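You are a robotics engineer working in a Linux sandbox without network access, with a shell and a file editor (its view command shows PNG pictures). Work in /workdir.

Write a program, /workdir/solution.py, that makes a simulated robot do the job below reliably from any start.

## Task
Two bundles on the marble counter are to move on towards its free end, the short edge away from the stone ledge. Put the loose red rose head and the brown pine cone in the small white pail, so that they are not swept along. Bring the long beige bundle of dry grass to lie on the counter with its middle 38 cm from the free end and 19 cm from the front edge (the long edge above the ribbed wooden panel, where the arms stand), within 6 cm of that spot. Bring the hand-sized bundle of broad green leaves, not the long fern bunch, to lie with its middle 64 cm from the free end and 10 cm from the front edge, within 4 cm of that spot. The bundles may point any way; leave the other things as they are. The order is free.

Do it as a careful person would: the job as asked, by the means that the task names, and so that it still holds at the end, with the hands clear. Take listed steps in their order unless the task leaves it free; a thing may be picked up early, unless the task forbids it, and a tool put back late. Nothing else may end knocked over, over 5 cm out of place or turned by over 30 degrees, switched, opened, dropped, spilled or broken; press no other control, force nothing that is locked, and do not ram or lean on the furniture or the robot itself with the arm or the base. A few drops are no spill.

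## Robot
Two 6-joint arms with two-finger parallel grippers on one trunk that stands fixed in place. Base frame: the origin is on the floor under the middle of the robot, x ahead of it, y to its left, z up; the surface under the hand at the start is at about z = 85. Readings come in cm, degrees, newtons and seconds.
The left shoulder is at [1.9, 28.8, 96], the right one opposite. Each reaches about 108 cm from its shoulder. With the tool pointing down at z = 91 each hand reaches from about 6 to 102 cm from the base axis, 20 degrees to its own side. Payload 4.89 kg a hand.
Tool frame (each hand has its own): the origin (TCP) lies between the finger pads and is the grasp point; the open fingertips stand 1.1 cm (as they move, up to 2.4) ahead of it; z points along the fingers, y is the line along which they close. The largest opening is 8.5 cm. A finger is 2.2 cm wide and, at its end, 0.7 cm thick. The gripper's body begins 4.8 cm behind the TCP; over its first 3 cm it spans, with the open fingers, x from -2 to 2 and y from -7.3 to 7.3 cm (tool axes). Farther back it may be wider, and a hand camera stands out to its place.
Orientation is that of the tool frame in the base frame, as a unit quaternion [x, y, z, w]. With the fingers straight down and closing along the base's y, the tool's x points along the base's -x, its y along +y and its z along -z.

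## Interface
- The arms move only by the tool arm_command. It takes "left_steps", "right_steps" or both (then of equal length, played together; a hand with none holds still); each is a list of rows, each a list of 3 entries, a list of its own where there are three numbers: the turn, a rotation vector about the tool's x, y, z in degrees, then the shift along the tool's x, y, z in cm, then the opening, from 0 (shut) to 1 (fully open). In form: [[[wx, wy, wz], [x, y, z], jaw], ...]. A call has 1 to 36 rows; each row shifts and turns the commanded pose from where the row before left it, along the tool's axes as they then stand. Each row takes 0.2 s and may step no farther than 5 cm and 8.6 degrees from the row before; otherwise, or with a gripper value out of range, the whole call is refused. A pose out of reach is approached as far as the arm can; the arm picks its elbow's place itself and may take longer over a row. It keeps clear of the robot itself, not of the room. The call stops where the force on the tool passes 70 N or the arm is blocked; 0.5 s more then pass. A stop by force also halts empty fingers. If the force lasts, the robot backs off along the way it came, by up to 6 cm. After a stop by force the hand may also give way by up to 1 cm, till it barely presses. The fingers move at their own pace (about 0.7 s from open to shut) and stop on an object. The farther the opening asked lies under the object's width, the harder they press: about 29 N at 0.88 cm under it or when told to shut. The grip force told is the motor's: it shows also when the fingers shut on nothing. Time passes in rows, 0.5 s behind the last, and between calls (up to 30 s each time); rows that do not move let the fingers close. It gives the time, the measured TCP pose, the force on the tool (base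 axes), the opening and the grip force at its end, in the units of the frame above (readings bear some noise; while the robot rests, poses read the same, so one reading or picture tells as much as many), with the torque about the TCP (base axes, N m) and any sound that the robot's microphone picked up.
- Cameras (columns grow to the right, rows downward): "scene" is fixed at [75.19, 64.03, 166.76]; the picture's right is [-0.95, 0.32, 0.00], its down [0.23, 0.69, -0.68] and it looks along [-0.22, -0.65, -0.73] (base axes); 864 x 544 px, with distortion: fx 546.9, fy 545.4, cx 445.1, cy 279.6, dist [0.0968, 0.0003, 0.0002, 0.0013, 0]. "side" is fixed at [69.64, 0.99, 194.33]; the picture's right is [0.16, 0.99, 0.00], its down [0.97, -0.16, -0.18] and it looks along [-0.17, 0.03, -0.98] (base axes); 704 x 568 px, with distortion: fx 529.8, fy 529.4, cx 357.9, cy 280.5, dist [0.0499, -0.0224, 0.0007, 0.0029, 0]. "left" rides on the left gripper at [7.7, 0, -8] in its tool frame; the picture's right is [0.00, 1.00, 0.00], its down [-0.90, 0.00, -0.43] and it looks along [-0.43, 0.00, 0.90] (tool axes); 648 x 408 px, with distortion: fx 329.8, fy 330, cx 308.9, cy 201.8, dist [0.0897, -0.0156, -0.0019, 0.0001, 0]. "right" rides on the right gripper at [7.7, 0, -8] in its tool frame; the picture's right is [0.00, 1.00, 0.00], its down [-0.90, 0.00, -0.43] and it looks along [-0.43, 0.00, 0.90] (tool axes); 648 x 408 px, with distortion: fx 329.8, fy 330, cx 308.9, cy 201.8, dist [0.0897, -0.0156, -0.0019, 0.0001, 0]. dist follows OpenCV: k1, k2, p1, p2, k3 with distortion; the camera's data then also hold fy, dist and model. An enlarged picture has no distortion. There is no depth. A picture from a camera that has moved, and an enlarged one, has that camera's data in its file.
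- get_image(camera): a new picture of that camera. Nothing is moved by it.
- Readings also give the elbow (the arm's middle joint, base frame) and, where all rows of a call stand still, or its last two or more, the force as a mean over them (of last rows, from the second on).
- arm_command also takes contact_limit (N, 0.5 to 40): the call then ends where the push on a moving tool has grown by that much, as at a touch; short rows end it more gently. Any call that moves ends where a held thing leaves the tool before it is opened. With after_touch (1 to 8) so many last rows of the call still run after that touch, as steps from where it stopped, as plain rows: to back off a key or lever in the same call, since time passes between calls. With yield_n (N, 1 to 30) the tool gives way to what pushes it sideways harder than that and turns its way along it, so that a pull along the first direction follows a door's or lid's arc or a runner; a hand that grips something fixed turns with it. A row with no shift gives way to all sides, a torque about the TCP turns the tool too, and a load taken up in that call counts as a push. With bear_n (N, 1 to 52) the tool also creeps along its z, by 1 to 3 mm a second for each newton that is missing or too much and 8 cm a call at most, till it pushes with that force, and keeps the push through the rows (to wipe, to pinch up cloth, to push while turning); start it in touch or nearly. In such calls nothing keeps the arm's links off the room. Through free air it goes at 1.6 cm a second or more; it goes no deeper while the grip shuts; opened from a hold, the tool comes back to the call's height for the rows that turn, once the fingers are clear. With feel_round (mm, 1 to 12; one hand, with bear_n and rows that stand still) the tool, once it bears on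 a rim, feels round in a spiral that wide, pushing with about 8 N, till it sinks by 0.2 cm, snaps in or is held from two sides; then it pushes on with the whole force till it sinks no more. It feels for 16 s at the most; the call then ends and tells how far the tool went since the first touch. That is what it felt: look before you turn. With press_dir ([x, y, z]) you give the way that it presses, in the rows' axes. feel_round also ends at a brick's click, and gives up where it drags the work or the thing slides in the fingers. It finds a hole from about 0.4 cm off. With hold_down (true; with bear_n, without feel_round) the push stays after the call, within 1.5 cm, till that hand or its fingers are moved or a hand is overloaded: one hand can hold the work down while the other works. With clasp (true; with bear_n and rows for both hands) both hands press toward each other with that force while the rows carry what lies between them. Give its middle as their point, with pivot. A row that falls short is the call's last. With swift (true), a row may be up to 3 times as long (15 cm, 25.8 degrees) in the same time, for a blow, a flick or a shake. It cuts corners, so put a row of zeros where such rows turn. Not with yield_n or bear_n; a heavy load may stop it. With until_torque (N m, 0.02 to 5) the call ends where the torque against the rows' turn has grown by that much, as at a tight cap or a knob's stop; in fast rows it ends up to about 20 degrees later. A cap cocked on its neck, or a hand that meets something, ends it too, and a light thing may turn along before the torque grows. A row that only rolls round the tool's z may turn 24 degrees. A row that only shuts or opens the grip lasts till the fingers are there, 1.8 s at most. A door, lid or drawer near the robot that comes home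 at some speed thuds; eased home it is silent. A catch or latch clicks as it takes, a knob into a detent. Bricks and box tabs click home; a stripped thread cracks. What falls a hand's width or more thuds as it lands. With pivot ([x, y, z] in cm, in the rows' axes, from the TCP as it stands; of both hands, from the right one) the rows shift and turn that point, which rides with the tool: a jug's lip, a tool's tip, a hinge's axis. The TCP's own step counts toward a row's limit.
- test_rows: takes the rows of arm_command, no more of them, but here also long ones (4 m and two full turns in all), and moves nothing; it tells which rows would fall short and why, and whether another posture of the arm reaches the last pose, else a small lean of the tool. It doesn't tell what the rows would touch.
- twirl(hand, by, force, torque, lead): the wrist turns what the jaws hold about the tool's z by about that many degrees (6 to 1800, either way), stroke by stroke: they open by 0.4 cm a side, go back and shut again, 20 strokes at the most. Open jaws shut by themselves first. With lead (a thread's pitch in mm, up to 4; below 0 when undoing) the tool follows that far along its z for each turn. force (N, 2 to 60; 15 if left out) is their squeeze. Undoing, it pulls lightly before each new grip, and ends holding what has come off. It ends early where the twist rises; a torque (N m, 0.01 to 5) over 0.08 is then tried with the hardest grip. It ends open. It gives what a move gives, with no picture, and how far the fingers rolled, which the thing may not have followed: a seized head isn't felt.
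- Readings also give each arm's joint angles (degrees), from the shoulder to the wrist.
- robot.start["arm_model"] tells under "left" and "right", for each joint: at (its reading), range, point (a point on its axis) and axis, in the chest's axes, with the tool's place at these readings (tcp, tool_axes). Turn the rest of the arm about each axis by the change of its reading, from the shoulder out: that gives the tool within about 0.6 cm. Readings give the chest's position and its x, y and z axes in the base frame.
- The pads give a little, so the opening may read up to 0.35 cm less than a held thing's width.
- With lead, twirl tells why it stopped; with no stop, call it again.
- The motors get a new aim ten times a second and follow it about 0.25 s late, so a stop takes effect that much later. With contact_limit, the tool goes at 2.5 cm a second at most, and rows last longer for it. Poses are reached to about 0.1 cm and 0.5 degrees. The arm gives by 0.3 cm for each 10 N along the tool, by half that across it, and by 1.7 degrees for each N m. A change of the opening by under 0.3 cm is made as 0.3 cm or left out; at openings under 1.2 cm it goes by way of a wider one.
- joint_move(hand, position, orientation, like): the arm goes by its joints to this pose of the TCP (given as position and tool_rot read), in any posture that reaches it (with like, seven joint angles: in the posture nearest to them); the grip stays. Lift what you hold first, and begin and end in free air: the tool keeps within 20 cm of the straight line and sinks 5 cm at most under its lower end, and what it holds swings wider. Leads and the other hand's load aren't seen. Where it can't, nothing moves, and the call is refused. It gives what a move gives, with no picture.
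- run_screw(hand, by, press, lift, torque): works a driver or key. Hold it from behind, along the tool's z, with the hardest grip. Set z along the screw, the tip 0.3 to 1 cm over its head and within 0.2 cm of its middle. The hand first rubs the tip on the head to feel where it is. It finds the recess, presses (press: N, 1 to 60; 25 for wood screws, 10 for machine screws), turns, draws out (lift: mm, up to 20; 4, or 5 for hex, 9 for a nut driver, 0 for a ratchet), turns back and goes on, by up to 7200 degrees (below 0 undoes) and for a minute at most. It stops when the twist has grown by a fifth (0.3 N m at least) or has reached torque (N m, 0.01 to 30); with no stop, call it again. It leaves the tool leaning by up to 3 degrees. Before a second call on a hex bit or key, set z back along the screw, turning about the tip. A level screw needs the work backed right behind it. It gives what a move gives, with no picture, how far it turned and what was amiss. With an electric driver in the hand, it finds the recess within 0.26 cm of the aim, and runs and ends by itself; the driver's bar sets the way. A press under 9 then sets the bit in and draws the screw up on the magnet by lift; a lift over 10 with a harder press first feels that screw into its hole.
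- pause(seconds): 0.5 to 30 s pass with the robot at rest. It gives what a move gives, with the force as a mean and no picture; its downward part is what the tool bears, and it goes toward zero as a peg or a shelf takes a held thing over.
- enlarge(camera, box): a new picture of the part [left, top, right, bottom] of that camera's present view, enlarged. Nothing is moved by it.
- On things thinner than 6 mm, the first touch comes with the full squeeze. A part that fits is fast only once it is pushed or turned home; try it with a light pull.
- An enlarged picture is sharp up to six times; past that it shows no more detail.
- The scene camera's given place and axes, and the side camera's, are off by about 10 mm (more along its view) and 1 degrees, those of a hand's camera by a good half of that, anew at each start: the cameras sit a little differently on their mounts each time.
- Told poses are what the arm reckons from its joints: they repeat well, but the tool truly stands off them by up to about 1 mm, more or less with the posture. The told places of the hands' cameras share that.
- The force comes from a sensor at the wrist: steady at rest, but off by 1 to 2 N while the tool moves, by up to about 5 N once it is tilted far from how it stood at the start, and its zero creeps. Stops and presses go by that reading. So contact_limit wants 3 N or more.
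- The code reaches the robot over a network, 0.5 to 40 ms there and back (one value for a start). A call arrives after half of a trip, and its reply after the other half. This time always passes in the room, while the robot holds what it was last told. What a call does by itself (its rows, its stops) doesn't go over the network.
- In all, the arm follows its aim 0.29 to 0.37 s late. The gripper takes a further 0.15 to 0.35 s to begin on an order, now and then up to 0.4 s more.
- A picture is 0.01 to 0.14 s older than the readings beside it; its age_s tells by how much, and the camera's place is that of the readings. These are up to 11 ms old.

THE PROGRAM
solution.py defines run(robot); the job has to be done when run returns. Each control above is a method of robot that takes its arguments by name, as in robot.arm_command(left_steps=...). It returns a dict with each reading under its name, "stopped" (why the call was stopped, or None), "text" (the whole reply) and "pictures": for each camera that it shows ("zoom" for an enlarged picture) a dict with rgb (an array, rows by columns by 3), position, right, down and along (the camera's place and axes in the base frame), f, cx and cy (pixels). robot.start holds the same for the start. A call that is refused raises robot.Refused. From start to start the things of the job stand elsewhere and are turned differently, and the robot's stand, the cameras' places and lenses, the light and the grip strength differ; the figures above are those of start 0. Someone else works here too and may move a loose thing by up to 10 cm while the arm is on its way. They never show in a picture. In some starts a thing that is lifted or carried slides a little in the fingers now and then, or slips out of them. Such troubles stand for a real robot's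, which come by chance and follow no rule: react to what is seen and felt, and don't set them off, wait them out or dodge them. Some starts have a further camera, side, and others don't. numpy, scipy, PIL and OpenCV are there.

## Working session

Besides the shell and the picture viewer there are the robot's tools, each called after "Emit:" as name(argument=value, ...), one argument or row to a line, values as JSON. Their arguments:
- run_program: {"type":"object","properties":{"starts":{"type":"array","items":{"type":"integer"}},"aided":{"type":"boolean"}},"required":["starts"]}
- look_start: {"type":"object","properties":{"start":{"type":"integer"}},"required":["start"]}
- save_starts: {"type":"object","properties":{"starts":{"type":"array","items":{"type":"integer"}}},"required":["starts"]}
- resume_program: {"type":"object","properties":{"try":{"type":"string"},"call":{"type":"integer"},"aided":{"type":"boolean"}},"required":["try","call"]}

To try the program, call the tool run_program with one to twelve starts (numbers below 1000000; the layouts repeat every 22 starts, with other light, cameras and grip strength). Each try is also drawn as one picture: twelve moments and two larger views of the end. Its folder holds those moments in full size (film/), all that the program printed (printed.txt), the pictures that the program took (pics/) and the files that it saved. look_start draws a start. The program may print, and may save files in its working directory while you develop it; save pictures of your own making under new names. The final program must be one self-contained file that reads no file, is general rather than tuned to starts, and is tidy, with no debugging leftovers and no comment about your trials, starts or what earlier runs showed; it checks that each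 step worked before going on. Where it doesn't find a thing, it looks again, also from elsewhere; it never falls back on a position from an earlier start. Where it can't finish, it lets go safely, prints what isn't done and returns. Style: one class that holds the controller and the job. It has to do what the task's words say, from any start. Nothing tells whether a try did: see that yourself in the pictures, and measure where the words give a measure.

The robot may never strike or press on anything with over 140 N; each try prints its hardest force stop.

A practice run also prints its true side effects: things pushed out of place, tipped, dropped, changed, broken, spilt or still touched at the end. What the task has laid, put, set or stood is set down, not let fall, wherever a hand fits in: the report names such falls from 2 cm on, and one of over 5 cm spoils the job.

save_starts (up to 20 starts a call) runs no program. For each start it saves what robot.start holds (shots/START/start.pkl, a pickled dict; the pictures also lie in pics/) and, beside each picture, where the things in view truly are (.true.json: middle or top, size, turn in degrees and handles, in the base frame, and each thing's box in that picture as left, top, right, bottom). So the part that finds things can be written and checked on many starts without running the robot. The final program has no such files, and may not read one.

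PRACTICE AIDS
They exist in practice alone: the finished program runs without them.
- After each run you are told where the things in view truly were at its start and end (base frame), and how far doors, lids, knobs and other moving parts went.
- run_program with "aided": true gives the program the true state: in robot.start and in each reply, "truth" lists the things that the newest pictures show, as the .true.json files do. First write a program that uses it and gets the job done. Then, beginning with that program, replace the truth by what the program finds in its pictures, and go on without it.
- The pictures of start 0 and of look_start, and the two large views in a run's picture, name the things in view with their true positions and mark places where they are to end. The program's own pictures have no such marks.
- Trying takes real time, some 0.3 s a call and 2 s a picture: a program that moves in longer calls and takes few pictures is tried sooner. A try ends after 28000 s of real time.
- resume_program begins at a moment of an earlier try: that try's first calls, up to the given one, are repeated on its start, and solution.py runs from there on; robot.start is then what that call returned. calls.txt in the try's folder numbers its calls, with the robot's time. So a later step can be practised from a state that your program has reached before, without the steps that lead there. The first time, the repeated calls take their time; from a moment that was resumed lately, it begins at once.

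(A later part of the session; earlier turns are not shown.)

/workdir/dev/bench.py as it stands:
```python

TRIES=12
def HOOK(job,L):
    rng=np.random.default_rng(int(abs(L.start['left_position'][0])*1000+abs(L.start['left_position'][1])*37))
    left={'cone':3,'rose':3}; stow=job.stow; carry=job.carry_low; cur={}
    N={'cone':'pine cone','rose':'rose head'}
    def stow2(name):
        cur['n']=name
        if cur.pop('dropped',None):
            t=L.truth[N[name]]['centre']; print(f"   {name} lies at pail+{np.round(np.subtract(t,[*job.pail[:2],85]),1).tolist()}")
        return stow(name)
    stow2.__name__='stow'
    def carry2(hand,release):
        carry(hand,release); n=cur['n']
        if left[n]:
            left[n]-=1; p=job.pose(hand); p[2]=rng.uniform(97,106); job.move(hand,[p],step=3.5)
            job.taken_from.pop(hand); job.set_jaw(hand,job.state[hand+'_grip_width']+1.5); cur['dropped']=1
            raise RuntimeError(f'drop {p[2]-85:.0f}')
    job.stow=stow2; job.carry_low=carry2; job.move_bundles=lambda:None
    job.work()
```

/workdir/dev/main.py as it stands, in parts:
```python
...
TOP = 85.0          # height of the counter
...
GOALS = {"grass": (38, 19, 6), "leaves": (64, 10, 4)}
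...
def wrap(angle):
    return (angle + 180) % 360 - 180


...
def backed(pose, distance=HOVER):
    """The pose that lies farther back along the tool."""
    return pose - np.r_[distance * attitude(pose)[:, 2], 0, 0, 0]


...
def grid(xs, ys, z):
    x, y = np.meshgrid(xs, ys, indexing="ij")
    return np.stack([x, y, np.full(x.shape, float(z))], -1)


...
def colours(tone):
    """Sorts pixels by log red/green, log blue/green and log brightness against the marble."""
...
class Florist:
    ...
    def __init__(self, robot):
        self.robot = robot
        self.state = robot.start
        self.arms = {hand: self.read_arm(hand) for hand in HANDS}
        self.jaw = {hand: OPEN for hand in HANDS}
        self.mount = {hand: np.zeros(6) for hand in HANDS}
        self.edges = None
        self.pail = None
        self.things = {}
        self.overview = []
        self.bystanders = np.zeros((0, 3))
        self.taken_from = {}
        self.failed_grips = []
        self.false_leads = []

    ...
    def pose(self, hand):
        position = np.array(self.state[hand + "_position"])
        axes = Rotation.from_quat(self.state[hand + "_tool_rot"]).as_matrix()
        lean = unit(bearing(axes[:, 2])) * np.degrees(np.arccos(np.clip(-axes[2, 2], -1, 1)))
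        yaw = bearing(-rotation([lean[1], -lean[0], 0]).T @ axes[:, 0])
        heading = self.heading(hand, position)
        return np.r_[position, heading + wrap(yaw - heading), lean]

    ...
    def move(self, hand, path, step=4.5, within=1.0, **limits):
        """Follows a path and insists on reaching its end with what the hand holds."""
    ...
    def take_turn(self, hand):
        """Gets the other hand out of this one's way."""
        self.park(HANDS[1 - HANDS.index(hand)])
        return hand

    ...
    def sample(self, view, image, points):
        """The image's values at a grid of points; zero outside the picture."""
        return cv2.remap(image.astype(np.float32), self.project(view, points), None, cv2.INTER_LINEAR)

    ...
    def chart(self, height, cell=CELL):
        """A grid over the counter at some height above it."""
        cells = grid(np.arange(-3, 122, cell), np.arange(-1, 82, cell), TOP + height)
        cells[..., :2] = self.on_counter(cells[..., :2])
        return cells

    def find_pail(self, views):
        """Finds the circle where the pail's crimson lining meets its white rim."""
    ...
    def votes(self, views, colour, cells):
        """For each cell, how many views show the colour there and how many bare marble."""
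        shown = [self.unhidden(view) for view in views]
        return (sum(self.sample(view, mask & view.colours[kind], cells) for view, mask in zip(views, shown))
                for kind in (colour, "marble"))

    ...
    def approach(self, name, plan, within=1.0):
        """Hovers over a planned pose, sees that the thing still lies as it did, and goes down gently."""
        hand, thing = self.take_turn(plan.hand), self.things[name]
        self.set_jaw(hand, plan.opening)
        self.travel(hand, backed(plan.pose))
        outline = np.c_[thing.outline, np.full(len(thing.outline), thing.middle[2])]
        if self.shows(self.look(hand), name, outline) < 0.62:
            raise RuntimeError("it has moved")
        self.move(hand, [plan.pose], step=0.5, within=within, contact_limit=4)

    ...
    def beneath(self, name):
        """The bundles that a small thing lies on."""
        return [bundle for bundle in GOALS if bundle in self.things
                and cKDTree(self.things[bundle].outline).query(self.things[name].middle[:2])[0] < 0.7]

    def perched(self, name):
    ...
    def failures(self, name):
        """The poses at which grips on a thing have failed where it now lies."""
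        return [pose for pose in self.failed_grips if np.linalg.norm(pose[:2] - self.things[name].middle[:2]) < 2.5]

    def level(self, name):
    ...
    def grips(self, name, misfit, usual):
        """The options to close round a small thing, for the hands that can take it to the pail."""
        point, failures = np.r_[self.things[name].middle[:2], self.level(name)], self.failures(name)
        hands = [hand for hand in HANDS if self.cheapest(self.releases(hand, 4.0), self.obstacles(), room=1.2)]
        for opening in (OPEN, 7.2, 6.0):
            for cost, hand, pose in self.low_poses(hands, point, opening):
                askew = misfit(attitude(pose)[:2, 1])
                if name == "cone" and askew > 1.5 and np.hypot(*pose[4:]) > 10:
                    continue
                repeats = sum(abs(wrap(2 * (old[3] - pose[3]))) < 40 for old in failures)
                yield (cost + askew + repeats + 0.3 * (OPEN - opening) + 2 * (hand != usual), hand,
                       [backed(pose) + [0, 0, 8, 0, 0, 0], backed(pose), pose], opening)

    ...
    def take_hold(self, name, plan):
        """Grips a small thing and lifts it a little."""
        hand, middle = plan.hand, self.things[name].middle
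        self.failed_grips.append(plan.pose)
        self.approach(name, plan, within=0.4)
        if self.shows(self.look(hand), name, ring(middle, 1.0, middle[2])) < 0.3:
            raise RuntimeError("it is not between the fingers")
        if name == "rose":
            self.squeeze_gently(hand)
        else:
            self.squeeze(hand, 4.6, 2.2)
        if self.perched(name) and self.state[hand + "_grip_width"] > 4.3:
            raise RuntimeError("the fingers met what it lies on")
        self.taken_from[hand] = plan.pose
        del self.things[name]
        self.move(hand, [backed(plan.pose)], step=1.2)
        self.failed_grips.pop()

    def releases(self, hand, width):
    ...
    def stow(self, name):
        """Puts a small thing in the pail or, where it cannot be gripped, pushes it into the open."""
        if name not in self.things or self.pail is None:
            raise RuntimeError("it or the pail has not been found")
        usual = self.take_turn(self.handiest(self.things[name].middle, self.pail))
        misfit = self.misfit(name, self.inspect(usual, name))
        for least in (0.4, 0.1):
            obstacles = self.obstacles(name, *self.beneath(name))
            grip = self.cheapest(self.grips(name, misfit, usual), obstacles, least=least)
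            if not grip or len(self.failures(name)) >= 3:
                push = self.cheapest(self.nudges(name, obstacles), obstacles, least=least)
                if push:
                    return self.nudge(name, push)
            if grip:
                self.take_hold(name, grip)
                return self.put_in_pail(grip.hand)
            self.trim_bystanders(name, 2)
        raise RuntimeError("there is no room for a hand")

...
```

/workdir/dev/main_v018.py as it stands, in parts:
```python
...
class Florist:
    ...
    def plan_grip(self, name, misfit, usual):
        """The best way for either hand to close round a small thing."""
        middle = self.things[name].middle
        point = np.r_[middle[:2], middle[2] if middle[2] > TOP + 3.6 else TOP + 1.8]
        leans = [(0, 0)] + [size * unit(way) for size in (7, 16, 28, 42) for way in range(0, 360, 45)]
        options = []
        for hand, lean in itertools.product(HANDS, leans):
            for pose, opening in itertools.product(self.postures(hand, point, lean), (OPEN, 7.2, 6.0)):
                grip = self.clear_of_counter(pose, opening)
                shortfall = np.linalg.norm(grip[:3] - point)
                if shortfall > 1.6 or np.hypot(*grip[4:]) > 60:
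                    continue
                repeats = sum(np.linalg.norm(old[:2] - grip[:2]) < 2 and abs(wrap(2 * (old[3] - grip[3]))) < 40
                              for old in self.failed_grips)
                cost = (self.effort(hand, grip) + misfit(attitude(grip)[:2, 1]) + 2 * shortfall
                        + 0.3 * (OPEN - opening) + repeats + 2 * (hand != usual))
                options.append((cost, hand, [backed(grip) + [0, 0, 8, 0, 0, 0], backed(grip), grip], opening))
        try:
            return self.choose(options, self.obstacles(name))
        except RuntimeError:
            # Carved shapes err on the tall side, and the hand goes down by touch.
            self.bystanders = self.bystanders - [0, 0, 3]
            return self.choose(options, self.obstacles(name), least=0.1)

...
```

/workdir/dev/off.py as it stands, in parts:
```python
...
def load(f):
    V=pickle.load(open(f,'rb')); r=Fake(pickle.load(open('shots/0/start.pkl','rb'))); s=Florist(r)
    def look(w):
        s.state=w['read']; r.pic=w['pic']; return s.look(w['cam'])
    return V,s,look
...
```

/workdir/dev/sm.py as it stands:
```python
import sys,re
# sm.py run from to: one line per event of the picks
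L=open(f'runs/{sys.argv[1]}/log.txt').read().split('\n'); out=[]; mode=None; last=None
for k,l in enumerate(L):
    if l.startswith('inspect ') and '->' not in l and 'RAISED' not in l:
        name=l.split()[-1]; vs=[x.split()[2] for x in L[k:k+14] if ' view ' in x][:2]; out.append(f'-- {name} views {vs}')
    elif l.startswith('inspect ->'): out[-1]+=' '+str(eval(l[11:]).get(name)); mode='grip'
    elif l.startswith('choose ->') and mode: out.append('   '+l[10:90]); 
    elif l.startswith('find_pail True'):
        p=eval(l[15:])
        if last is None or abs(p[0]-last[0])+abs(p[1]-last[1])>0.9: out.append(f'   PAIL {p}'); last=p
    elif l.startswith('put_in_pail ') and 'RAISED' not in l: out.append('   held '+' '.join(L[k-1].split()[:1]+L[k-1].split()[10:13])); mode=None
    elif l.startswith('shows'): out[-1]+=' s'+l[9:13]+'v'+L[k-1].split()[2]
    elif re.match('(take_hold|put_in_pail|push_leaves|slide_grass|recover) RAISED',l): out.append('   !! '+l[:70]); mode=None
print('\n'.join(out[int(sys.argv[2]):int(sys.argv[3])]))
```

Emit:
run_program(
  starts=[0,3,7,12,18],
  aided=true,
)

```text
start 0: the program ran to its end; ended at 364 s after 261 calls; force stops 0; side effects: none; picture: runs/022_start0/film.png
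truly, at the start (base frame, cm): rose head middle [39.9, -5.7, 86.7], turned 116.0 degrees; dye pail middle [81.3, -0.6, 92.5], turned 65.0 degrees; pine cone middle [74.0, -16.8, 87.8], turned 121.0 degrees; dry grass bundle middle [62.0, 3.0, 87.7], turned 0.0 degrees; marble counter top [49.0, 10.0, 85.0], turned -90.0 degrees; bundle of washed leaves middle [45.4, -22.7, 86.7], turned 0.0 degrees
truly, at the end (base frame, cm): rose head middle [83.7, -3.3, 87.1], turned -109.0 degrees; dye pail middle [81.3, -0.6, 92.5], turned 65.0 degrees; pine cone middle [79.0, -2.3, 88.2], turned -167.0 degrees; dry grass bundle middle [53.3, 22.5, 87.7], turned 16.0 degrees; marble counter top [49.0, 10.0, 85.0], turned -90.0 degrees; bundle of washed leaves middle [44.9, -2.9, 86.7], turned -14.0 degrees; fern bunch middle [52.0, -43.2, 89.4], turned -90.0 degrees; rose petal middle [36.5, -46.3, 85.1], turned 110.0 degrees; rose petal middle [62.2, 60.2, 85.2], turned -100.0 degrees
truly, parts that move: blue tape dispenser roll turns from 0 (shut) to 360 (open) degrees: -0 at the start, -0 to -0 on the way, -0 at the end; blue small tape dispenser roll turns from 0 (shut) to 360 (open) degrees: -0 at the start, -0 to -0 on the way, -0 at the end
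push_leaves: it has moved
moved by [ 2.5 -7.7] now [47.0, -16.2, 86.7] seen [ 46.9 -16.1  86.7]
Done.

start 3: the program ran to its end; ended at 293 s after 208 calls; force stops 0; side effects: none; picture: runs/022_start3/film.png
truly, at the start (base frame, cm): rose head middle [42.0, 12.1, 86.7], turned 41.0 degrees; dye pail middle [81.4, 2.6, 92.5], turned -2.0 degrees; pine cone middle [89.0, -24.6, 87.8], turned -65.0 degrees; dry grass bundle middle [62.0, 3.0, 87.7], turned 0.0 degrees; marble counter top [49.0, 10.0, 85.0], turned -90.0 degrees; bundle of washed leaves middle [45.4, -22.7, 86.7], turned 0.0 degrees; fern bunch middle [52.0, -43.2, 89.4], turned -90.0 degrees
truly, at the end (base frame, cm): rose head middle [82.5, 1.9, 87.1], turned 49.0 degrees; dye pail middle [81.5, 2.6, 92.5], turned -2.0 degrees; pine cone middle [79.0, 0.5, 88.2], turned 55.0 degrees; dry grass bundle middle [53.2, 22.6, 87.7], turned 16.0 degrees; marble counter top [49.0, 10.0, 85.0], turned -90.0 degrees; bundle of washed leaves middle [46.2, -2.8, 86.7], turned 4.0 degrees; fern bunch middle [52.0, -43.2, 89.4], turned -90.0 degrees; rose petal middle [36.5, -46.3, 85.1], turned 110.0 degrees; rose petal middle [62.2, 60.2, 85.2], turned -100.0 degrees
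truly, parts that move: blue tape dispenser roll turns from 0 (shut) to 360 (open) degrees: -0 at the start, -0 to -0 on the way, -0 at the end; blue small tape dispenser roll turns from 0 (shut) to 360 (open) degrees: -0 at the start, -0 to -0 on the way, -0 at the end
moved by [ 4.5 -4.1] now [49.9, -26.2, 86.7] seen [ 49.6 -26.3  86.7]
Done.

start 7: the program ran to its end; ended at 289 s after 206 calls; force stops 0; side effects: none; picture: runs/022_start7/film.png
truly, at the start (base frame, cm): rose head middle [48.7, 4.1, 86.7], turned -108.0 degrees; dye pail middle [85.6, -21.4, 92.5], turned 86.0 degrees; pine cone middle [79.8, -7.3, 87.8], turned -103.0 degrees; dry grass bundle middle [67.5, 8.5, 87.7], turned 178.0 degrees; marble counter top [54.0, 5.0, 85.0], turned -90.0 degrees; bundle of washed leaves middle [52.1, -25.9, 86.7], turned -170.0 degrees
truly, at the end (base frame, cm): rose head middle [82.8, -22.8, 86.9], turned -17.0 degrees; dye pail middle [85.7, -21.5, 92.5], turned 86.0 degrees; pine cone middle [86.3, -19.9, 88.2], turned -113.0 degrees; dry grass bundle middle [59.7, 18.7, 87.7], turned -171.0 degrees; marble counter top [54.0, 5.0, 85.0], turned -90.0 degrees; bundle of washed leaves middle [50.0, -8.6, 86.7], turned 164.0 degrees; rose petal middle [41.6, -51.3, 85.1], turned 110.0 degrees; fern bunch middle [57.0, -48.2, 89.4], turned -90.0 degrees
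truly, parts that move: blue tape dispenser roll turns from 0 (shut) to 360 (open) degrees: -0 at the start, -0 to -0 on the way, -0 at the end; blue small tape dispenser roll turns from 0 (shut) to 360 (open) degrees: -0 at the start, -0 to -0 on the way, -0 at the end
moved by [ 0.7 -7.4] now [52.0, -33.5, 86.7] seen [ 52.2 -33.9  86.7]
Done.

start 12: the program ran to its end; ended at 318 s after 237 calls; force stops 0; side effects: none; picture: runs/022_start12/film.png
truly, at the start (base frame, cm): rose head middle [33.7, 13.9, 86.7], turned 155.0 degrees; dye pail middle [75.6, -16.3, 92.5], turned -158.0 degrees; pine cone middle [76.7, 10.7, 87.8], turned 148.0 degrees; dry grass bundle middle [57.0, 3.0, 87.7], turned 0.0 degrees; marble counter top [44.0, 10.0, 85.0], turned -90.0 degrees; bundle of washed leaves middle [40.4, -22.7, 86.7], turned 0.0 degrees; fern bunch middle [47.0, -43.2, 89.4], turned -90.0 degrees; blue tape dispenser roll middle [75.6, 35.5, 92.1], turned to -0.0 degrees (shut 0.0, open 360.0)
truly, at the end (base frame, cm): rose head middle [74.7, -13.2, 86.9], turned 40.0 degrees; dye pail middle [75.6, -16.4, 92.5], turned -158.0 degrees; pine cone middle [77.2, -16.6, 88.2], turned 128.0 degrees; dry grass bundle middle [47.9, 22.8, 87.7], turned 15.0 degrees; marble counter top [44.0, 10.0, 85.0], turned -90.0 degrees; bundle of washed leaves middle [39.5, -3.5, 86.7], turned 13.0 degrees; fern bunch middle [46.5, -44.0, 89.4], turned -96.0 degrees; rose petal middle [31.6, -46.3, 85.1], turned 110.0 degrees; rose petal middle [57.2, 60.3, 85.2], turned -100.0 degrees
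truly, parts that move: blue tape dispenser roll turns from 0 (shut) to 360 (open) degrees: -0 at the start, -0 to -0 on the way, -0 at the end; blue small tape dispenser roll turns from 0 (shut) to 360 (open) degrees: -0 at the start, -0 to -0 on the way, -0 at the end
moved by [ 5.1 -7.3] now [45.4, -29.5, 86.7] seen [ 45.1 -29.5  86.7]
stow rose: it slipped in the fingers
Done.

start 18: the program ran to its end; ended at 305 s after 212 calls; force stops 0; side effects: none; picture: runs/022_start18/film.png
truly, at the start (base frame, cm): rose head middle [41.6, 4.0, 86.7], turned 179.0 degrees; dye pail middle [96.9, 2.7, 92.5], turned -13.0 degrees; pine cone middle [76.8, 15.8, 87.8], turned -174.0 degrees; dry grass bundle middle [62.0, 8.0, 87.7], turned 0.0 degrees; marble counter top [49.0, 15.0, 85.0], turned -90.0 degrees; bundle of washed leaves middle [44.0, -14.6, 86.7], turned 176.0 degrees; rose petal middle [36.6, -41.3, 85.1], turned 110.0 degrees; fern bunch middle [52.0, -38.2, 89.4], turned -90.0 degrees; bouquet in orange paper middle [7.6, -66.4, 109.3], turned -90.0 degrees
truly, at the end (base frame, cm): rose head middle [97.7, 5.4, 87.1], turned 72.0 degrees; dye pail middle [96.9, 2.7, 92.5], turned -13.0 degrees; pine cone middle [95.4, 1.4, 86.8], turned -114.0 degrees; dry grass bundle middle [53.1, 27.4, 87.7], turned 16.0 degrees; marble counter top [49.0, 15.0, 85.0], turned -90.0 degrees; bundle of washed leaves middle [45.0, 1.9, 86.7], turned 154.0 degrees; fern bunch middle [52.0, -38.2, 89.4], turned -90.0 degrees; rose petal middle [36.6, -41.3, 85.1], turned 110.0 degrees
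truly, parts that move: blue tape dispenser roll turns from 0 (shut) to 360 (open) degrees: -0 at the start, -0 to -0 on the way, -0 at the end; blue small tape dispenser roll turns from 0 (shut) to 360 (open) degrees: -0 at the start, -0 to -0 on the way, -0 at the end
moved by [ 2.  -6.6] now [42.5, -22.7, 86.7] seen [ 42.6 -23.   86.7]
Done.
```

```bash
cd /workdir && for r in 12 7 18; do echo == $r; grep -A18 "^push_leaves$" runs/022_start$r/log.txt | grep -E "choose|n(1[0-9]|2[0-9]|3[0-9]) |inspect ->|RAISED" | cut -c1-135 | tail -12; done; python - <<'EOF'
import pickle
V=pickle.load(open('/workdir/runs/022_start12/views.pkl','rb')); last=None
for i,v in enumerate(V):
    t=v['truth'].get('fern bunch')
    if t and t['centre']!=last: print(i,v['n'],v['tag'],t['centre']); last=t['centre']
EOF
```

```text
== 12
inspect -> {'grass': ([48.2, 23.7, 87.3], 100, 279), 'leaves': ([44.5, -29.4, 87.2], -155, 140)} 
choose -> right [39.2, -33.9, 87.8, 40.3, -19.1, -16.2] 5.0 gap 0.5 cpu 0.1
  #185 t242 r n18 [41.4, -32.0, 94.2, 40.4, -19.4, -16.2] ask5.00 w5.04 g0.0 F[0.6, -0.1, 0.5] J6 -33.5 
  #187 t245 r n15 [39.2, -33.9, 87.7, 40.4, -18.8, -16.1] ask5.00 w5.04 g0.1 F[0.3, 0.5, 0.6] J6 -35.9 
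  #188 t252 r n30 [50.3, -24.4, 87.9, 40.4, -18.8, -16.1] ask5.00 w5.04 g0.3 F[0.3, -0.5, 0.8] J6 -26.7 
choose -> right [56.6, -17.7, 110.7, -40.9, 0.0, 0.0] 8.5 gap 23.8 cpu 0.0
choose -> right [51.4, -23.8, 110.7, -40.9, 0.0, 0.0] 8.5 gap 8.5 cpu 0.0
inspect -> {'grass': ([48.2, 23.7, 87.3], 100, 280), 'leaves': ([53.8, -20.8, 87.2], -138, 141)} 
choose -> right [58.3, -26.5, 87.6, -51.7, -0.0, 0.0] 5.0 gap 1.9 cpu 0.0
  #215 t283 r n14 [58.3, -26.4, 87.6, -51.7, 0.1, -0.2] ask5.00 w5.04 g0.2 F[0.5, 1.2, 0.7] J6 54.1 
  #216 t290 r n36 [47.4, -12.6, 87.6, -51.7, 0.1, 0.3] ask5.00 w5.04 g0.1 F[0.4, 0.0, 0.0] J6 71.6 
  #217 t294 r n15 [42.9, -6.8, 87.6, -51.7, 0.1, 0.3] ask5.00 w5.04 g0.1 F[0.7, 0.5, -0.1] J6 80.1 
== 7
choose -> right [49.9, -29.3, 110.7, -37.0, 0.0, 0.0] 8.5 gap 29.4 cpu 0.0
inspect -> {'cone': ([79.6, -7.4, 87.2], -163, 19), 'rose': ([48.4, 3.8, 86.7], 70, 8), 'grass': ([66.5, 7.7, 87.3], 84, 297), 'leaves'
choose -> right [51.6, -18.3, 87.6, -84.8, 0.0, -0.0] 5.0 gap 4.7 cpu 0.0
  #24 t28 r n14 [51.7, -18.3, 87.6, -84.9, -0.2, -0.0] ask5.00 w5.04 g0.2 F[-0.5, 0.1, 0.0] J6 97.2 
  #25 t33 r n21 [52.7, -28.6, 87.6, -84.5, 0.0, 0.0] ask5.00 w5.04 g0.1 F[-0.5, 0.5, 0.2] J6 84.6 
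choose -> right [54.5, -30.6, 110.7, -36.6, 0.0, 0.0] 8.5 gap 28.2 cpu 0.0
choose -> right [49.8, -37.1, 110.7, -36.6, 0.0, 0.0] 8.5 gap 28.5 cpu 0.0
inspect -> {'grass': ([58.9, 17.9, 87.3], 95, 297), 'leaves': ([52.2, -33.6, 87.4], -162, 147)} 
choose -> right [52.7, -39.8, 87.8, -85.0, 2.2, -24.9] 3.5 gap 1.3 cpu 0.1
  #184 t252 r n15 [52.7, -39.8, 87.8, -85.2, 2.3, -25.0] ask3.50 w3.52 g0.0 F[-1.5, 1.2, -1.1] J6 83.4 
  #185 t259 r n36 [51.2, -22.3, 88.0, -85.3, 2.2, -24.9] ask3.50 w3.52 g0.4 F[-1.3, 0.0, -1.1] J6 106.3 
  #186 t264 r n18 [50.5, -13.5, 88.1, -85.3, 2.2, -24.9] ask3.50 w3.52 g0.2 F[-1.6, 0.5, -1.0] J6 115.7 
== 18
choose -> right [41.5, -17.8, 110.7, -41.1, 0.0, 0.0] 8.5 gap 26.2 cpu 0.0
inspect -> {'cone': ([76.5, 15.8, 87.2], 169, 18), 'rose': ([41.1, 4.0, 86.7], 92, 8), 'grass': ([62.2, 8.2, 87.3], 85, 312), 'leaves':
choose -> right [42.2, -7.7, 87.6, -74.0, 0.0, -0.0] 5.0 gap 7.0 cpu 0.0
  #24 t30 r n14 [42.2, -7.7, 87.6, -74.0, 0.1, -0.1] ask5.00 w4.99 g0.0 F[-0.2, -0.1, 0.8] J6 101.9 
  #25 t35 r n20 [44.8, -16.9, 87.5, -74.0, 0.1, 0.1] ask5.00 w4.99 g0.0 F[0.0, 0.3, -0.3] J6 90.1 
choose -> right [45.3, -20.0, 110.7, -41.6, 0.0, 0.0] 8.5 gap 12.4 cpu 0.0
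choose -> right [39.9, -26.0, 110.7, -41.6, 0.0, 0.0] 8.5 gap 11.3 cpu 0.0
inspect -> {'grass': ([53.2, 28.2, 87.3], 100, 288), 'leaves': ([42.7, -22.8, 87.4], -169, 147)} 
choose -> right [42.2, -29.3, 87.6, -94.9, 0.0, 0.0] 5.0 gap 2.3 cpu 0.1
  #190 t267 r n14 [42.1, -29.3, 87.6, -94.9, -0.1, -0.1] ask5.00 w4.99 g0.1 F[0.1, -0.8, -0.1] J6 93.8 
  #191 t275 r n36 [43.8, -11.4, 87.5, -94.9, -0.1, -0.1] ask5.00 w5.04 g0.1 F[-0.6, -1.3, 0.0] J6 117.9 
  #192 t279 r n17 [44.5, -2.9, 87.5, -94.9, -0.1, -0.1] ask5.00 w5.04 g0.3 F[0.3, -0.9, -0.3] J6 126.2 
4 8 find_counter [47.0, -43.2, 89.4]
72 222 take_stock [46.5, -44.0, 89.4]
```

```bash
cd /workdir && cp dev/main.py dev/main_v022.py && cat dev/main.py dev/tail.py dev/bench.py > solution.py
```

```text
(no output)
```

Emit:
run_program(
  starts=[1,11,14,5,9,17],
  aided=true,
)

```text
start 1: the program ran to its end; ended at 598 s after 433 calls; force stops 0; side effects: none; picture: runs/023_start1/film.png
truly, at the start (base frame, cm): rose head middle [37.0, -1.4, 86.7], turned 4.0 degrees; dye pail middle [93.5, -16.1, 92.5], turned 168.0 degrees; pine cone middle [85.8, 9.1, 87.8], turned 121.0 degrees; dry grass bundle middle [62.0, 3.0, 87.7], turned 0.0 degrees; marble counter top [49.0, 10.0, 85.0], turned -90.0 degrees; bundle of washed leaves middle [45.4, -22.7, 86.7], turned 0.0 degrees; fern bunch middle [52.0, -43.2, 89.4], turned -90.0 degrees
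truly, at the end (base frame, cm): rose head middle [93.2, -19.1, 86.9], turned -62.0 degrees; dye pail middle [93.8, -16.2, 92.5], turned 169.0 degrees; pine cone middle [91.9, -15.1, 86.8], turned 149.0 degrees; dry grass bundle middle [62.0, 3.0, 87.7], turned 0.0 degrees; marble counter top [49.0, 10.0, 85.0], turned -90.0 degrees; bundle of washed leaves middle [45.4, -22.7, 86.7], turned 0.0 degrees; fern bunch middle [52.0, -43.2, 89.4], turned -90.0 degrees; rose petal middle [36.6, -46.3, 85.1], turned 110.0 degrees; rose petal middle [62.2, 60.3, 85.2], turned -100.0 degrees
truly, parts that move: blue tape dispenser roll turns from 0 (shut) to 360 (open) degrees: -0 at the start, -0 to -0 on the way, -0 at the end; blue small tape dispenser roll turns from 0 (shut) to 360 (open) degrees: -0 at the start, -0 to -0 on the way, -0 at the end
stow cone: drop 14
   cone lies at pail+[-11.9, -16.8, 1.4]
stow cone: drop 14
   cone lies at pail+[-13.4, 5.3, 1.4]
stow cone: drop 14
   cone lies at pail+[-13.6, -1.8, 1.4]
stow rose: drop 15
   rose lies at pail+[-18.2, 7.4, 1.9]
stow rose: drop 14
   rose lies at pail+[-7.9, -5.6, 1.5]
stow rose: drop 18
   rose lies at pail+[-27.5, 0.9, 1.9]
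Not done: the bundle of grass is not at its place; the bundle of leaves is not at its place.

start 11: the program ran to its end; ended at 1328 s after 916 calls; force stops 0; side effects: none; picture: runs/023_start11/film.png
truly, at the start (base frame, cm): rose head middle [54.6, -15.2, 86.7], turned 158.0 degrees; dye pail middle [87.7, -25.7, 92.5], turned 90.0 degrees; pine cone middle [82.1, -7.5, 87.8], turned 144.0 degrees; dry grass bundle middle [67.0, -2.0, 87.7], turned 0.0 degrees; marble counter top [54.0, 5.0, 85.0], turned -90.0 degrees; bundle of washed leaves middle [50.4, -27.7, 86.7], turned 0.0 degrees; fern bunch middle [57.0, -48.2, 89.4], turned -90.0 degrees
truly, at the end (base frame, cm): rose head middle [85.6, -28.3, 86.6], turned -8.0 degrees; dye pail middle [87.7, -25.7, 92.5], turned 90.0 degrees; pine cone middle [89.3, -24.2, 88.2], turned 98.0 degrees; dry grass bundle middle [70.1, -6.3, 87.7], turned -4.0 degrees; marble counter top [54.0, 5.0, 85.0], turned -90.0 degrees; bundle of washed leaves middle [50.4, -27.7, 86.7], turned 0.0 degrees; rose petal middle [41.6, -51.3, 85.1], turned 110.0 degrees; fern bunch middle [56.4, -49.2, 89.4], turned -96.0 degrees
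truly, parts that move: blue tape dispenser roll turns from 0 (shut) to 360 (open) degrees: -0 at the start, -0 to -0 on the way, -0 at the end; blue small tape dispenser roll turns from 0 (shut) to 360 (open) degrees: -0 at the start, -0 to -0 on the way, -0 at the end
stow cone: drop 13
   cone lies at pail+[-11.7, 6.2, 2.8]
stow cone: drop 14
   cone lies at pail+[-11.8, 0.0, 2.8]
stow cone: drop 14
   cone lies at pail+[-22.2, -1.7, 2.8]
stow cone: the right hand stopped short: None
stow cone: the right hand stopped short: None
stow rose: drop 19
   rose lies at pail+[-17.5, 8.6, 2.7]
stow rose: the fingers met what it lies on
stow rose: drop 14
   rose lies at pail+[-15.0, 8.2, 1.7]
stow rose: drop 20
   rose lies at pail+[-14.9, 9.1, 1.7]
stow rose: the fingers met what it lies on
stow rose: the fingers met what it lies on
stow rose: the fingers met what it lies on
recover: the right hand stopped short: None
stow rose: the right hand stopped short: stopped in row 14 (right hand): the force on the tool changed by as much as was asked; the commanded pose now lies on the row's line, as far along as the tool got
stow rose: the right hand stopped short: stopped in row 15 (right hand): the force on the tool changed by as much as was asked; the commanded pose now lies on the row's line, as far along as the tool got
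stow rose: the right hand stopped short: stopped in row 15 (right hand): the force on the tool changed by as much as was asked; the commanded pose now lies on the row's line, as far along as the tool got
stow rose: the right hand stopped short: stopped in row 15 (right hand): the force on the tool changed by as much as was asked; the commanded pose now lies on the row's line, as far along as the tool got
stow rose: the right hand stopped short: stopped in row 14 (right hand): the force on the tool changed by as much as was asked; the commanded pose now lies on the row's line, as far along as the tool got
stow rose: the right hand stopped short: stopped in row 14 (right hand): the force on the tool changed by as much as was asked; the commanded pose now lies on the row's line, as far along as the tool got
Not done: the bundle of grass is not at its place; the bundle of leaves is not at its place.

start 14: the program ran to its end; ended at 616 s after 451 calls; force stops 0; side effects: none; picture: runs/023_start14/film.png
truly, at the start (base frame, cm): rose head middle [45.6, 4.7, 86.7], turned -35.0 degrees; dye pail middle [82.5, -14.8, 92.5], turned -88.0 degrees; pine cone middle [86.5, 2.1, 87.8], turned 148.0 degrees; dry grass bundle middle [62.0, 3.0, 87.7], turned 0.0 degrees; marble counter top [49.0, 10.0, 85.0], turned -90.0 degrees; bundle of washed leaves middle [45.4, -22.7, 86.7], turned 0.0 degrees
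truly, at the end (base frame, cm): rose head middle [84.3, -12.1, 87.1], turned 132.0 degrees; dye pail middle [82.5, -14.8, 92.5], turned -88.0 degrees; pine cone middle [82.5, -15.4, 86.8], turned -29.0 degrees; dry grass bundle middle [62.2, 1.8, 87.7], turned -1.0 degrees; marble counter top [49.0, 10.0, 85.0], turned -90.0 degrees; bundle of washed leaves middle [45.4, -22.7, 86.7], turned 0.0 degrees; fern bunch middle [47.8, -45.4, 89.4], turned -105.0 degrees; rose petal middle [36.3, -46.1, 85.1], turned 109.0 degrees; rose petal middle [62.2, 60.3, 85.2], turned -100.0 degrees
truly, parts that move: blue tape dispenser roll turns from 0 (shut) to 360 (open) degrees: -0 at the start, -0 to -0 on the way, -0 at the end; blue small tape dispenser roll turns from 0 (shut) to 360 (open) degrees: -0 at the start, -0 to -0 on the way, -0 at the end
stow cone: drop 18
   cone lies at pail+[-15.6, 17.1, 1.4]
stow cone: drop 16
   cone lies at pail+[-14.5, 12.0, 1.5]
stow cone: drop 14
   cone lies at pail+[-13.1, -1.2, 1.4]
stow rose: drop 17
   rose lies at pail+[-16.1, -17.6, 1.2]
stow rose: the right hand stopped short: stopped in row 7 (right hand): the force on the tool changed by as much as was asked; the commanded pose now lies on the row's line, as far along as the tool got
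stow rose: the right hand stopped short: stopped in row 13 (right hand): the force on the tool changed by as much as was asked; the commanded pose now lies on the row's line, as far along as the tool got
stow rose: drop 21
   rose lies at pail+[-15.8, -16.8, 1.3]
stow rose: drop 13
   rose lies at pail+[-15.7, -16.6, 1.4]
Not done: the bundle of grass is not at its place; the bundle of leaves is not at its place.

start 5: the program ran to its end; ended at 624 s after 471 calls; force stops 0; side effects: none; picture: runs/023_start5/film.png
truly, at the start (base frame, cm): rose head middle [33.8, 2.8, 86.7], turned -142.0 degrees; dye pail middle [84.8, -18.3, 92.5], turned -144.0 degrees; pine cone middle [77.3, 5.5, 87.8], turned -98.0 degrees; dry grass bundle middle [57.0, 3.0, 87.7], turned 0.0 degrees; marble counter top [44.0, 10.0, 85.0], turned -90.0 degrees; bundle of washed leaves middle [39.1, -20.3, 86.7], turned 94.0 degrees
truly, at the end (base frame, cm): rose head middle [82.0, -16.2, 87.1], turned 159.0 degrees; dye pail middle [84.9, -18.3, 92.5], turned -145.0 degrees; pine cone middle [87.4, -18.1, 86.8], turned 178.0 degrees; dry grass bundle middle [57.0, 3.0, 87.7], turned 0.0 degrees; marble counter top [44.0, 10.0, 85.0], turned -90.0 degrees; bundle of washed leaves middle [39.1, -20.3, 86.7], turned 94.0 degrees; fern bunch middle [46.1, -44.2, 89.4], turned -92.0 degrees; rose petal middle [31.6, -46.3, 85.1], turned 110.0 degrees; rose petal middle [57.2, 60.3, 85.2], turned -100.0 degrees
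truly, parts that move: blue tape dispenser roll turns from 0 (shut) to 360 (open) degrees: -0 at the start, -0 to -0 on the way, -0 at the end; blue small tape dispenser roll turns from 0 (shut) to 360 (open) degrees: -0 at the start, -0 to -0 on the way, -0 at the end
stow cone: drop 19
   cone lies at pail+[-16.9, -0.2, 2.8]
stow cone: drop 16
   cone lies at pail+[-11.2, 7.8, 1.4]
stow cone: drop 12
   cone lies at pail+[-4.4, 9.4, 1.4]
stow rose: drop 18
   rose lies at pail+[-21.7, -8.5, 1.7]
stow rose: drop 18
   rose lies at pail+[-7.4, 9.8, 1.6]
stow rose: drop 17
   rose lies at pail+[-22.2, 17.8, 1.2]
Not done: the bundle of grass is not at its place; the bundle of leaves is not at its place.

start 9: the program ran to its end; ended at 561 s after 422 calls; force stops 0; side effects: none; picture: runs/023_start9/film.png
truly, at the start (base frame, cm): rose head middle [44.3, -5.5, 86.7], turned 40.0 degrees; dye pail middle [79.6, -3.6, 92.5], turned -10.0 degrees; pine cone middle [71.7, 9.3, 87.8], turned -16.0 degrees; dry grass bundle middle [57.0, 8.0, 87.7], turned 0.0 degrees; marble counter top [44.0, 15.0, 85.0], turned -90.0 degrees; bundle of washed leaves middle [41.6, -16.4, 86.7], turned -171.0 degrees
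truly, at the end (base frame, cm): rose head middle [80.9, -1.0, 87.1], turned 128.0 degrees; dye pail middle [79.6, -3.6, 92.5], turned -10.0 degrees; pine cone middle [79.7, -6.3, 86.8], turned 111.0 degrees; dry grass bundle middle [57.0, 8.0, 87.7], turned 0.0 degrees; marble counter top [44.0, 15.0, 85.0], turned -90.0 degrees; bundle of washed leaves middle [41.6, -16.4, 86.7], turned -171.0 degrees; fern bunch middle [47.0, -38.2, 89.4], turned -90.0 degrees; rose petal middle [31.5, -41.3, 85.1], turned 110.0 degrees; rose petal middle [57.2, 65.2, 85.2], turned -100.0 degrees
truly, parts that move: blue tape dispenser roll turns from 0 (shut) to 360 (open) degrees: -0 at the start, -0 to -0 on the way, -0 at the end; blue small tape dispenser roll turns from 0 (shut) to 360 (open) degrees: -0 at the start, -0 to -0 on the way, -0 at the end
stow cone: drop 21
   cone lies at pail+[-10.7, -18.4, 1.4]
stow cone: drop 19
   cone lies at pail+[-16.8, 7.5, 1.4]
stow cone: drop 12
   cone lies at pail+[-8.3, 6.9, 1.4]
stow rose: drop 20
   rose lies at pail+[2.1, 11.3, 1.7]
stow rose: the left hand stopped short: None
stow rose: drop 20
   rose lies at pail+[-17.5, 10.4, 1.8]
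Not done: the bundle of grass is not at its place; the bundle of leaves is not at its place.

start 17: the program ran to its end; ended at 646 s after 465 calls; force stops 0; side effects: none; picture: runs/023_start17/film.png
truly, at the start (base frame, cm): rose head middle [53.1, 1.0, 86.7], turned 141.0 degrees; dye pail middle [90.9, -24.0, 92.5], turned -57.0 degrees; pine cone middle [81.7, 5.4, 87.8], turned -89.0 degrees; dry grass bundle middle [67.0, 3.0, 87.7], turned 0.0 degrees; marble counter top [54.0, 10.0, 85.0], turned -90.0 degrees; bundle of washed leaves middle [50.4, -22.7, 86.7], turned 0.0 degrees
truly, at the end (base frame, cm): rose head middle [88.9, -22.3, 87.2], turned -127.0 degrees; dye pail middle [92.0, -23.9, 92.5], turned -60.0 degrees; pine cone middle [92.9, -23.9, 86.8], turned 89.0 degrees; dry grass bundle middle [67.0, 3.0, 87.7], turned 0.0 degrees; marble counter top [54.0, 10.0, 85.0], turned -90.0 degrees; bundle of washed leaves middle [50.4, -22.7, 86.7], turned 0.0 degrees; rose petal middle [41.6, -46.3, 85.1], turned 110.0 degrees; fern bunch middle [57.0, -43.2, 89.4], turned -90.0 degrees
truly, parts that move: blue tape dispenser roll turns from 0 (shut) to 360 (open) degrees: -0 at the start, -0 to -0 on the way, -0 at the end; blue small tape dispenser roll turns from 0 (shut) to 360 (open) degrees: -0 at the start, -0 to -0 on the way, -0 at the end
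stow cone: it has moved
stow cone: drop 18
   cone lies at pail+[-11.3, 5.7, 1.4]
stow cone: drop 18
   cone lies at pail+[-15.4, -1.1, 1.4]
stow cone: drop 18
   cone lies at pail+[-12.8, -1.7, 1.4]
stow rose: drop 14
   rose lies at pail+[-13.8, 18.9, 1.2]
stow rose: drop 18
   rose lies at pail+[-1.5, 8.3, 1.5]
stow rose: the right hand stopped short: None
Not done: the bundle of grass is not at its place; the bundle of leaves is not at its place.
```

```bash
cd /workdir && python - <<'EOF'
import pickle
for r in (14,5,11):
    V=pickle.load(open(f'/workdir/runs/023_start{r}/views.pkl','rb')); last=None; pn=0
    for i,v in enumerate(V):
        t=v['truth'].get('fern bunch')
        if t and t['centre']!=last: print(r,i,v['n'],v['tag'],t['centre'],t.get('size')); last=t['centre']
EOF
for r in 9 17 11; do echo == $r; grep -m2 -B3 "RAISED the .* hand stopped short: None" runs/023_start$r/log.txt | cut -c1-130; done; python dev/sm.py 023_start14 14 34 | cut -c1-110 | grep -v "4.8 gap"
```

```text
14 4 8 find_counter [52.0, -43.2, 89.4] [29.4, 39.8, 8.8]
14 79 258 in_pail [50.6, -44.1, 89.4] [29.4, 39.8, 8.8]
14 93 289 in_pail [48.0, -45.3, 89.4] [29.4, 39.8, 8.8]
14 137 395 take_hold [47.9, -45.2, 89.5] [29.4, 39.8, 8.8]
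14 138 444 put_in_pail [47.8, -45.4, 89.4] [29.4, 39.8, 8.8]
5 4 8 find_counter [47.0, -43.2, 89.4] [29.4, 39.8, 8.8]
5 79 250 take_hold [46.2, -42.3, 90.4] [29.4, 39.8, 8.8]
5 80 288 in_pail [46.1, -44.2, 89.4] [29.4, 39.8, 8.8]
11 4 8 find_counter [57.0, -48.2, 89.4] [29.4, 39.8, 8.8]
11 58 156 take_hold [56.6, -48.0, 90.1] [29.4, 39.8, 8.8]
11 59 170 in_pail [56.5, -49.2, 89.4] [29.4, 39.8, 8.8]
11 88 236 take_hold [56.4, -49.2, 89.4] [29.4, 39.8, 8.8]
== 9
put_in_pail left
choose -> left [79.6, -3.7, 96.5, -22.9, 5.5, -2.3] 4.5 gap 0.7 cpu 0.2
  #287 t376 l n3 [83.8, 10.4, 94.1, -135.4, -19.6, -19.8] ask3.60 w3.67 g0.3 F[0.2, -1.4, -0.3] J6 -132.2 
put_in_pail RAISED the left hand stopped short: None
== 17
put_in_pail right
choose -> right [92.2, -23.9, 99.5, 3.1, 10.0, 0.5] 4.8 gap 1.1 cpu 0.2
  #396 t536 r n3 [88.4, -10.0, 97.1, -71.2, 14.2, -39.6] ask3.90 w3.99 g0.3 F[-0.7, -0.8, -1.2] J6 95.2 
put_in_pail RAISED the right hand stopped short: None
== 11
  #160 t222 r n1 [65.8, -27.3, 88.7, 11.5, 0.9, 1.0] ask2.64 w3.56 g31.1 F[-0.2, -0.2, 25.0] J6 -10.6 
  #161 t223 r n1 [65.8, -27.3, 88.7, 11.5, 0.9, 1.0] ask2.64 w3.56 g31.0 F[-0.4, -0.2, 25.0] J6 -10.6 
  #162 t225 r n5 [65.6, -27.3, 93.4, 11.5, -1.0, -0.7] ask2.64 w3.56 g31.6 F[0.1, 0.2, -0.3] J6 -9.9 
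take_hold RAISED the right hand stopped short: None
--
  #200 t282 r n1 [65.9, -27.6, 88.6, -108.8, 0.3, -0.1] ask1.92 w4.08 g30.8 F[-2.8, 0.2, 20.6] J6 109.7 
  #201 t283 r n1 [65.9, -27.6, 88.6, -108.8, 0.3, -0.1] ask1.92 w4.08 g31.1 F[-3.0, 0.3, 20.5] J6 109.7 
  #202 t285 r n6 [65.7, -27.7, 93.5, -109.2, -0.6, -0.1] ask1.92 w4.08 g30.1 F[0.5, -0.2, -0.1] J6 110.1 
take_hold RAISED the right hand stopped short: None
   right [67.8, -2.7, 87.6, -8.1, 0.0, 0.0] 8.5 gap 2.4 cpu 3.3 s0.93v42 s0.81v43
   held #119 ask1.20 w3.4 g30.0
   !! put_in_pail RAISED drop 14
-- cone views ['55', '56'] ([69.7, -16.1, 86.6], 160, 29)
   right [69.6, -16.1, 87.8, -29.1, 7.0, 0.0] 8.5 gap 1.7 cpu 3.8 s0.99v57 s1.0v58
   held #164 ask1.24 w3.44 g29.7
-- rose views ['61', '62'] ([45.9, 4.5, 86.6], 85, 12)
   right [45.9, 4.5, 87.6, 56.7, 0.0, 0.0] 8.5 gap 7.4 cpu 2.5 s0.99v63 s1.0v64
   held #218 ask3.70 w3.6 g1.6
   !! put_in_pail RAISED drop 17
-- rose views ['76', '77'] ([66.3, -31.9, 86.4], 167, 12)
   right [66.7, -31.9, 88.3, -103.2, -16.0, 0.0] 6.0 gap 1.1 cpu 4.8 s0.91v78
```

```bash
cd /workdir && python dev/sm.py 023_start11 0 200 | cut -c1-100 | grep -v "4.8 gap" | grep -A40 -m1 "^-- rose" | grep -v "gap [0-9.]* cpu 0.0$" | head -36; grep -B2 "RAISED the fingers met" runs/023_start11/log.txt | grep -o "ask.* F[^J]*" | sed -n '2~2p'
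```

```text
-- rose views ['91', '92'] ([54.1, -15.0, 86.9], 114, 12)
   right [54.1, -15.0, 87.6, 65.3, 0.0, 0.0] 8.5 gap 3.6 cpu 1.1 s0.96v93 s1.0v94
   held #299 ask3.70 w3.56 g1.6
   !! put_in_pail RAISED drop 19
-- rose views ['106', '107'] ([70.5, -16.9, 87.2], 84, 11)
   right [70.5, -16.9, 88.5, -79.9, 0.0, 0.0] 8.5 gap 5.4 cpu 1.5 s0.93v108 s0.99v109
   !! take_hold RAISED the fingers met what it lies on
-- rose views ['121', '122'] ([71.6, -16.6, 87.5], 93, 11)
   right [71.6, -16.6, 89.4, -59.8, 0.0, 0.0] 8.5 gap 5.8 cpu 2.1 s0.89v123 s0.97v124
   held #415 ask3.50 w3.56 g0.0
   !! put_in_pail RAISED drop 14
-- rose views ['136', '137'] ([72.3, -16.6, 86.4], 165, 10)
   right [72.6, -16.6, 87.8, 0.1, -16.0, 0.0] 8.5 gap 1.0 cpu 1.7 s0.87v138 s0.92v139
   held #456 ask4.30 w4.32 g0.1
   !! put_in_pail RAISED drop 20
-- rose views ['151', '152'] ([72.5, -15.8, 86.4], -155, 10)
   right [72.5, -15.8, 88.3, 0.7, 0.0, 0.0] 8.5 gap 5.7 cpu 1.8 s0.90v153 s0.94v154
   !! take_hold RAISED the fingers met what it lies on
-- rose views ['166', '167'] ([72.7, -15.1, 86.4], -171, 10)
   right [72.8, -15.2, 87.9, 1.2, -4.9, 4.9] 8.5 gap 1.5 cpu 1.4 s0.84v168 s0.85v169
   held #532 ask4.30 w4.32 g0.0
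-- rose views ['182', '183'] ([72.7, -14.3, 86.4], 174, 9)
   right [72.7, -14.3, 88.3, 21.8, 0.0, 0.0] 8.5 gap 4.5 cpu 1.5 s0.89v184 s0.90v185
   !! take_hold RAISED the fingers met what it lies on
-- rose views ['197', '198'] ([73.0, -13.8, 86.4], -157, 9)
   right [73.0, -13.8, 87.6, -27.8, 0.0, 0.0] 8.5 gap 6.1 cpu 1.4 s0.91v199 s0.97v200
   !! take_hold RAISED the fingers met what it lies on
   !! recover RAISED the right hand stopped short: None
-- rose views ['212', '213'] ([73.7, -14.5, 86.4], 79, 10)
   right [73.8, -14.5, 87.7, 1.6, -7.0, 0.0] 8.5 gap 1.2 cpu 2.7
   right [73.9, -10.3, 87.8, 4.7, -7.0, 0.0] 1.5 gap 0.9 cpu 8.7 s0.91v214
-- rose views ['226', '227']
   right [70.9, -17.5, 110.7, -38.3, 0.0, 0.0] 8.5 gap 24.8 cpu 0.0 ([73.6, -14.4, 86.4], 79, 11)
   right [73.9, -14.4, 87.8, 1.7, -16.0, 0.0] 8.5 gap 1.3 cpu 3.7
   right [73.8, -10.3, 87.8, 4.7, -7.0, 0.0] 1.5 gap 0.8 cpu 12.1 s0.91v228
-- rose views ['240', '241']
ask4.30 w4.36 g1.7 F[-0.4, -0.3, 8.5] 
ask4.30 w4.44 g2.6 F[2.9, 1.5, 7.6] 
ask4.30 w4.44 g2.9 F[-1.6, -0.9, 14.0] 
ask4.30 w4.48 g5.5 F[-1.8, -4.4, 20.1] 
```

```bash
cd /workdir && python - <<'EOF'
s=open('dev/main.py').read()
def rep(a,b,n=1):
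    global s
    assert s.count(a)==n,(a,s.count(a))
    s=s.replace(a,b)
rep('''        return [bundle for bundle in GOALS if bundle in self.things
                and cKDTree(self.things[bundle].outline).query(self.things[name].middle[:2])[0] < 0.7]
''','''        middle = self.things[name].middle
        return [bundle for bundle in GOALS if bundle in self.things and middle[2] > TOP + 2
                and cKDTree(self.things[bundle].outline).query(middle[:2])[0] < 0.7]
''')
rep('''        """The poses at which grips on a thing have failed where it now lies."""
        return [pose for pose in self.failed_grips if np.linalg.norm(pose[:2] - self.things[name].middle[:2]) < 2.5]
''','''        """The yaws of the tool in the tries that left a thing where it now lies."""
        return [yaw for place, yaw in self.tried if np.linalg.norm(place - self.things[name].middle) < 2.5]
''')
rep("abs(wrap(2 * (old[3] - pose[3]))) < 40 for old in failures","abs(wrap(2 * (yaw - pose[3]))) < 40 for yaw in failures")
rep("self.failed_grips = []","self.tried = []")
rep("        self.failed_grips.append(plan.pose)\n","")
rep('''        self.move(hand, [backed(plan.pose)], step=1.2)
        self.failed_grips.pop()
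''','''        self.move(hand, [backed(plan.pose)], step=1.2, within=2.0)
        self.tried.pop()
''')
rep('''        hand, thing = self.take_turn(plan.hand), self.things[name]
''','''        hand, thing = self.take_turn(plan.hand), self.things[name]
        self.tried.append((thing.middle, plan.pose[3]))
''')
rep("len(self.failures(name)) >= 3:","len(self.failures(name)) % 4 == 3:")
open('dev/main.py','w').write(s)
EOF
cat > dev/c7.py <<'EOF'
import sys; sys.path.insert(0,'dev')
from off import *
def carve(s,views,mode):
    layers = np.array([s.chart(height, 1.0) for height in np.arange(1.5, 24, 1.5)])
    if mode>=1:
        views=[SimpleNamespace(**{**vars(v),'colours':dict(v.colours)}) for v in views]
        for v in views:
            b=ndimage.binary_closing(v.colours['bystander'],iterations=4); v.colours['bystander']=b; v.colours['marble']=v.colours['marble']&~b
    coloured, bare = s.votes(views, "bystander", np.vstack(layers))
    solid = ((coloured > 1.5) & (bare < 0.6)).reshape(layers.shape[:3])
    solid = ndimage.binary_closing(np.pad(solid, 1))[1:-1, 1:-1, 1:-1]
    if mode==2: solid[:4]=solid[:4].any(0)
    if mode==3: return layers[:6][solid[:6]]
    solid[0]|=solid[1]; solid=np.logical_and.accumulate(solid)
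    return layers[solid & ~ndimage.binary_erosion(solid)]
ims=[]
for a in sys.argv[1:]:
    run,i=a.split(':'); i=int(i)
    V,s,look=load(f'runs/{run}/views.pkl'); s.mount,s.edges=pickle.load(open(f'runs/{run}/cal.pkl','rb'))
    views=[look(w) for w in V[i-10:i+2]]; s.find_pail(views); row=[]
    cells=grid(np.arange(28,82,0.14),np.arange(-62,-12,0.14),TOP+3)
    base=np.stack([s.sample(views[10],V[i]['pic']['rgb'][...,c],cells) for c in (2,1,0)],-1).astype(np.uint8)
    for mode in (0,1,2,3):
        P=carve(s,views,mode); im=base.copy()
        for p in P[np.argsort(P[:,2])]:
            c=cv2.applyColorMap(np.uint8([[(p[2]-85)*11]]),cv2.COLORMAP_JET)[0,0].tolist(); x,y=int((p[1]+62)/.14),int((p[0]-28)/.14); cv2.circle(im,(x,y),1,c,-1)
        row.append(im)
    ims.append(np.hstack(row))
cv2.imwrite('dev/t.png',np.vstack(ims))
EOF
python dev/c7.py 023_start14:76 023_start11:55
```

```text
(no output)
```

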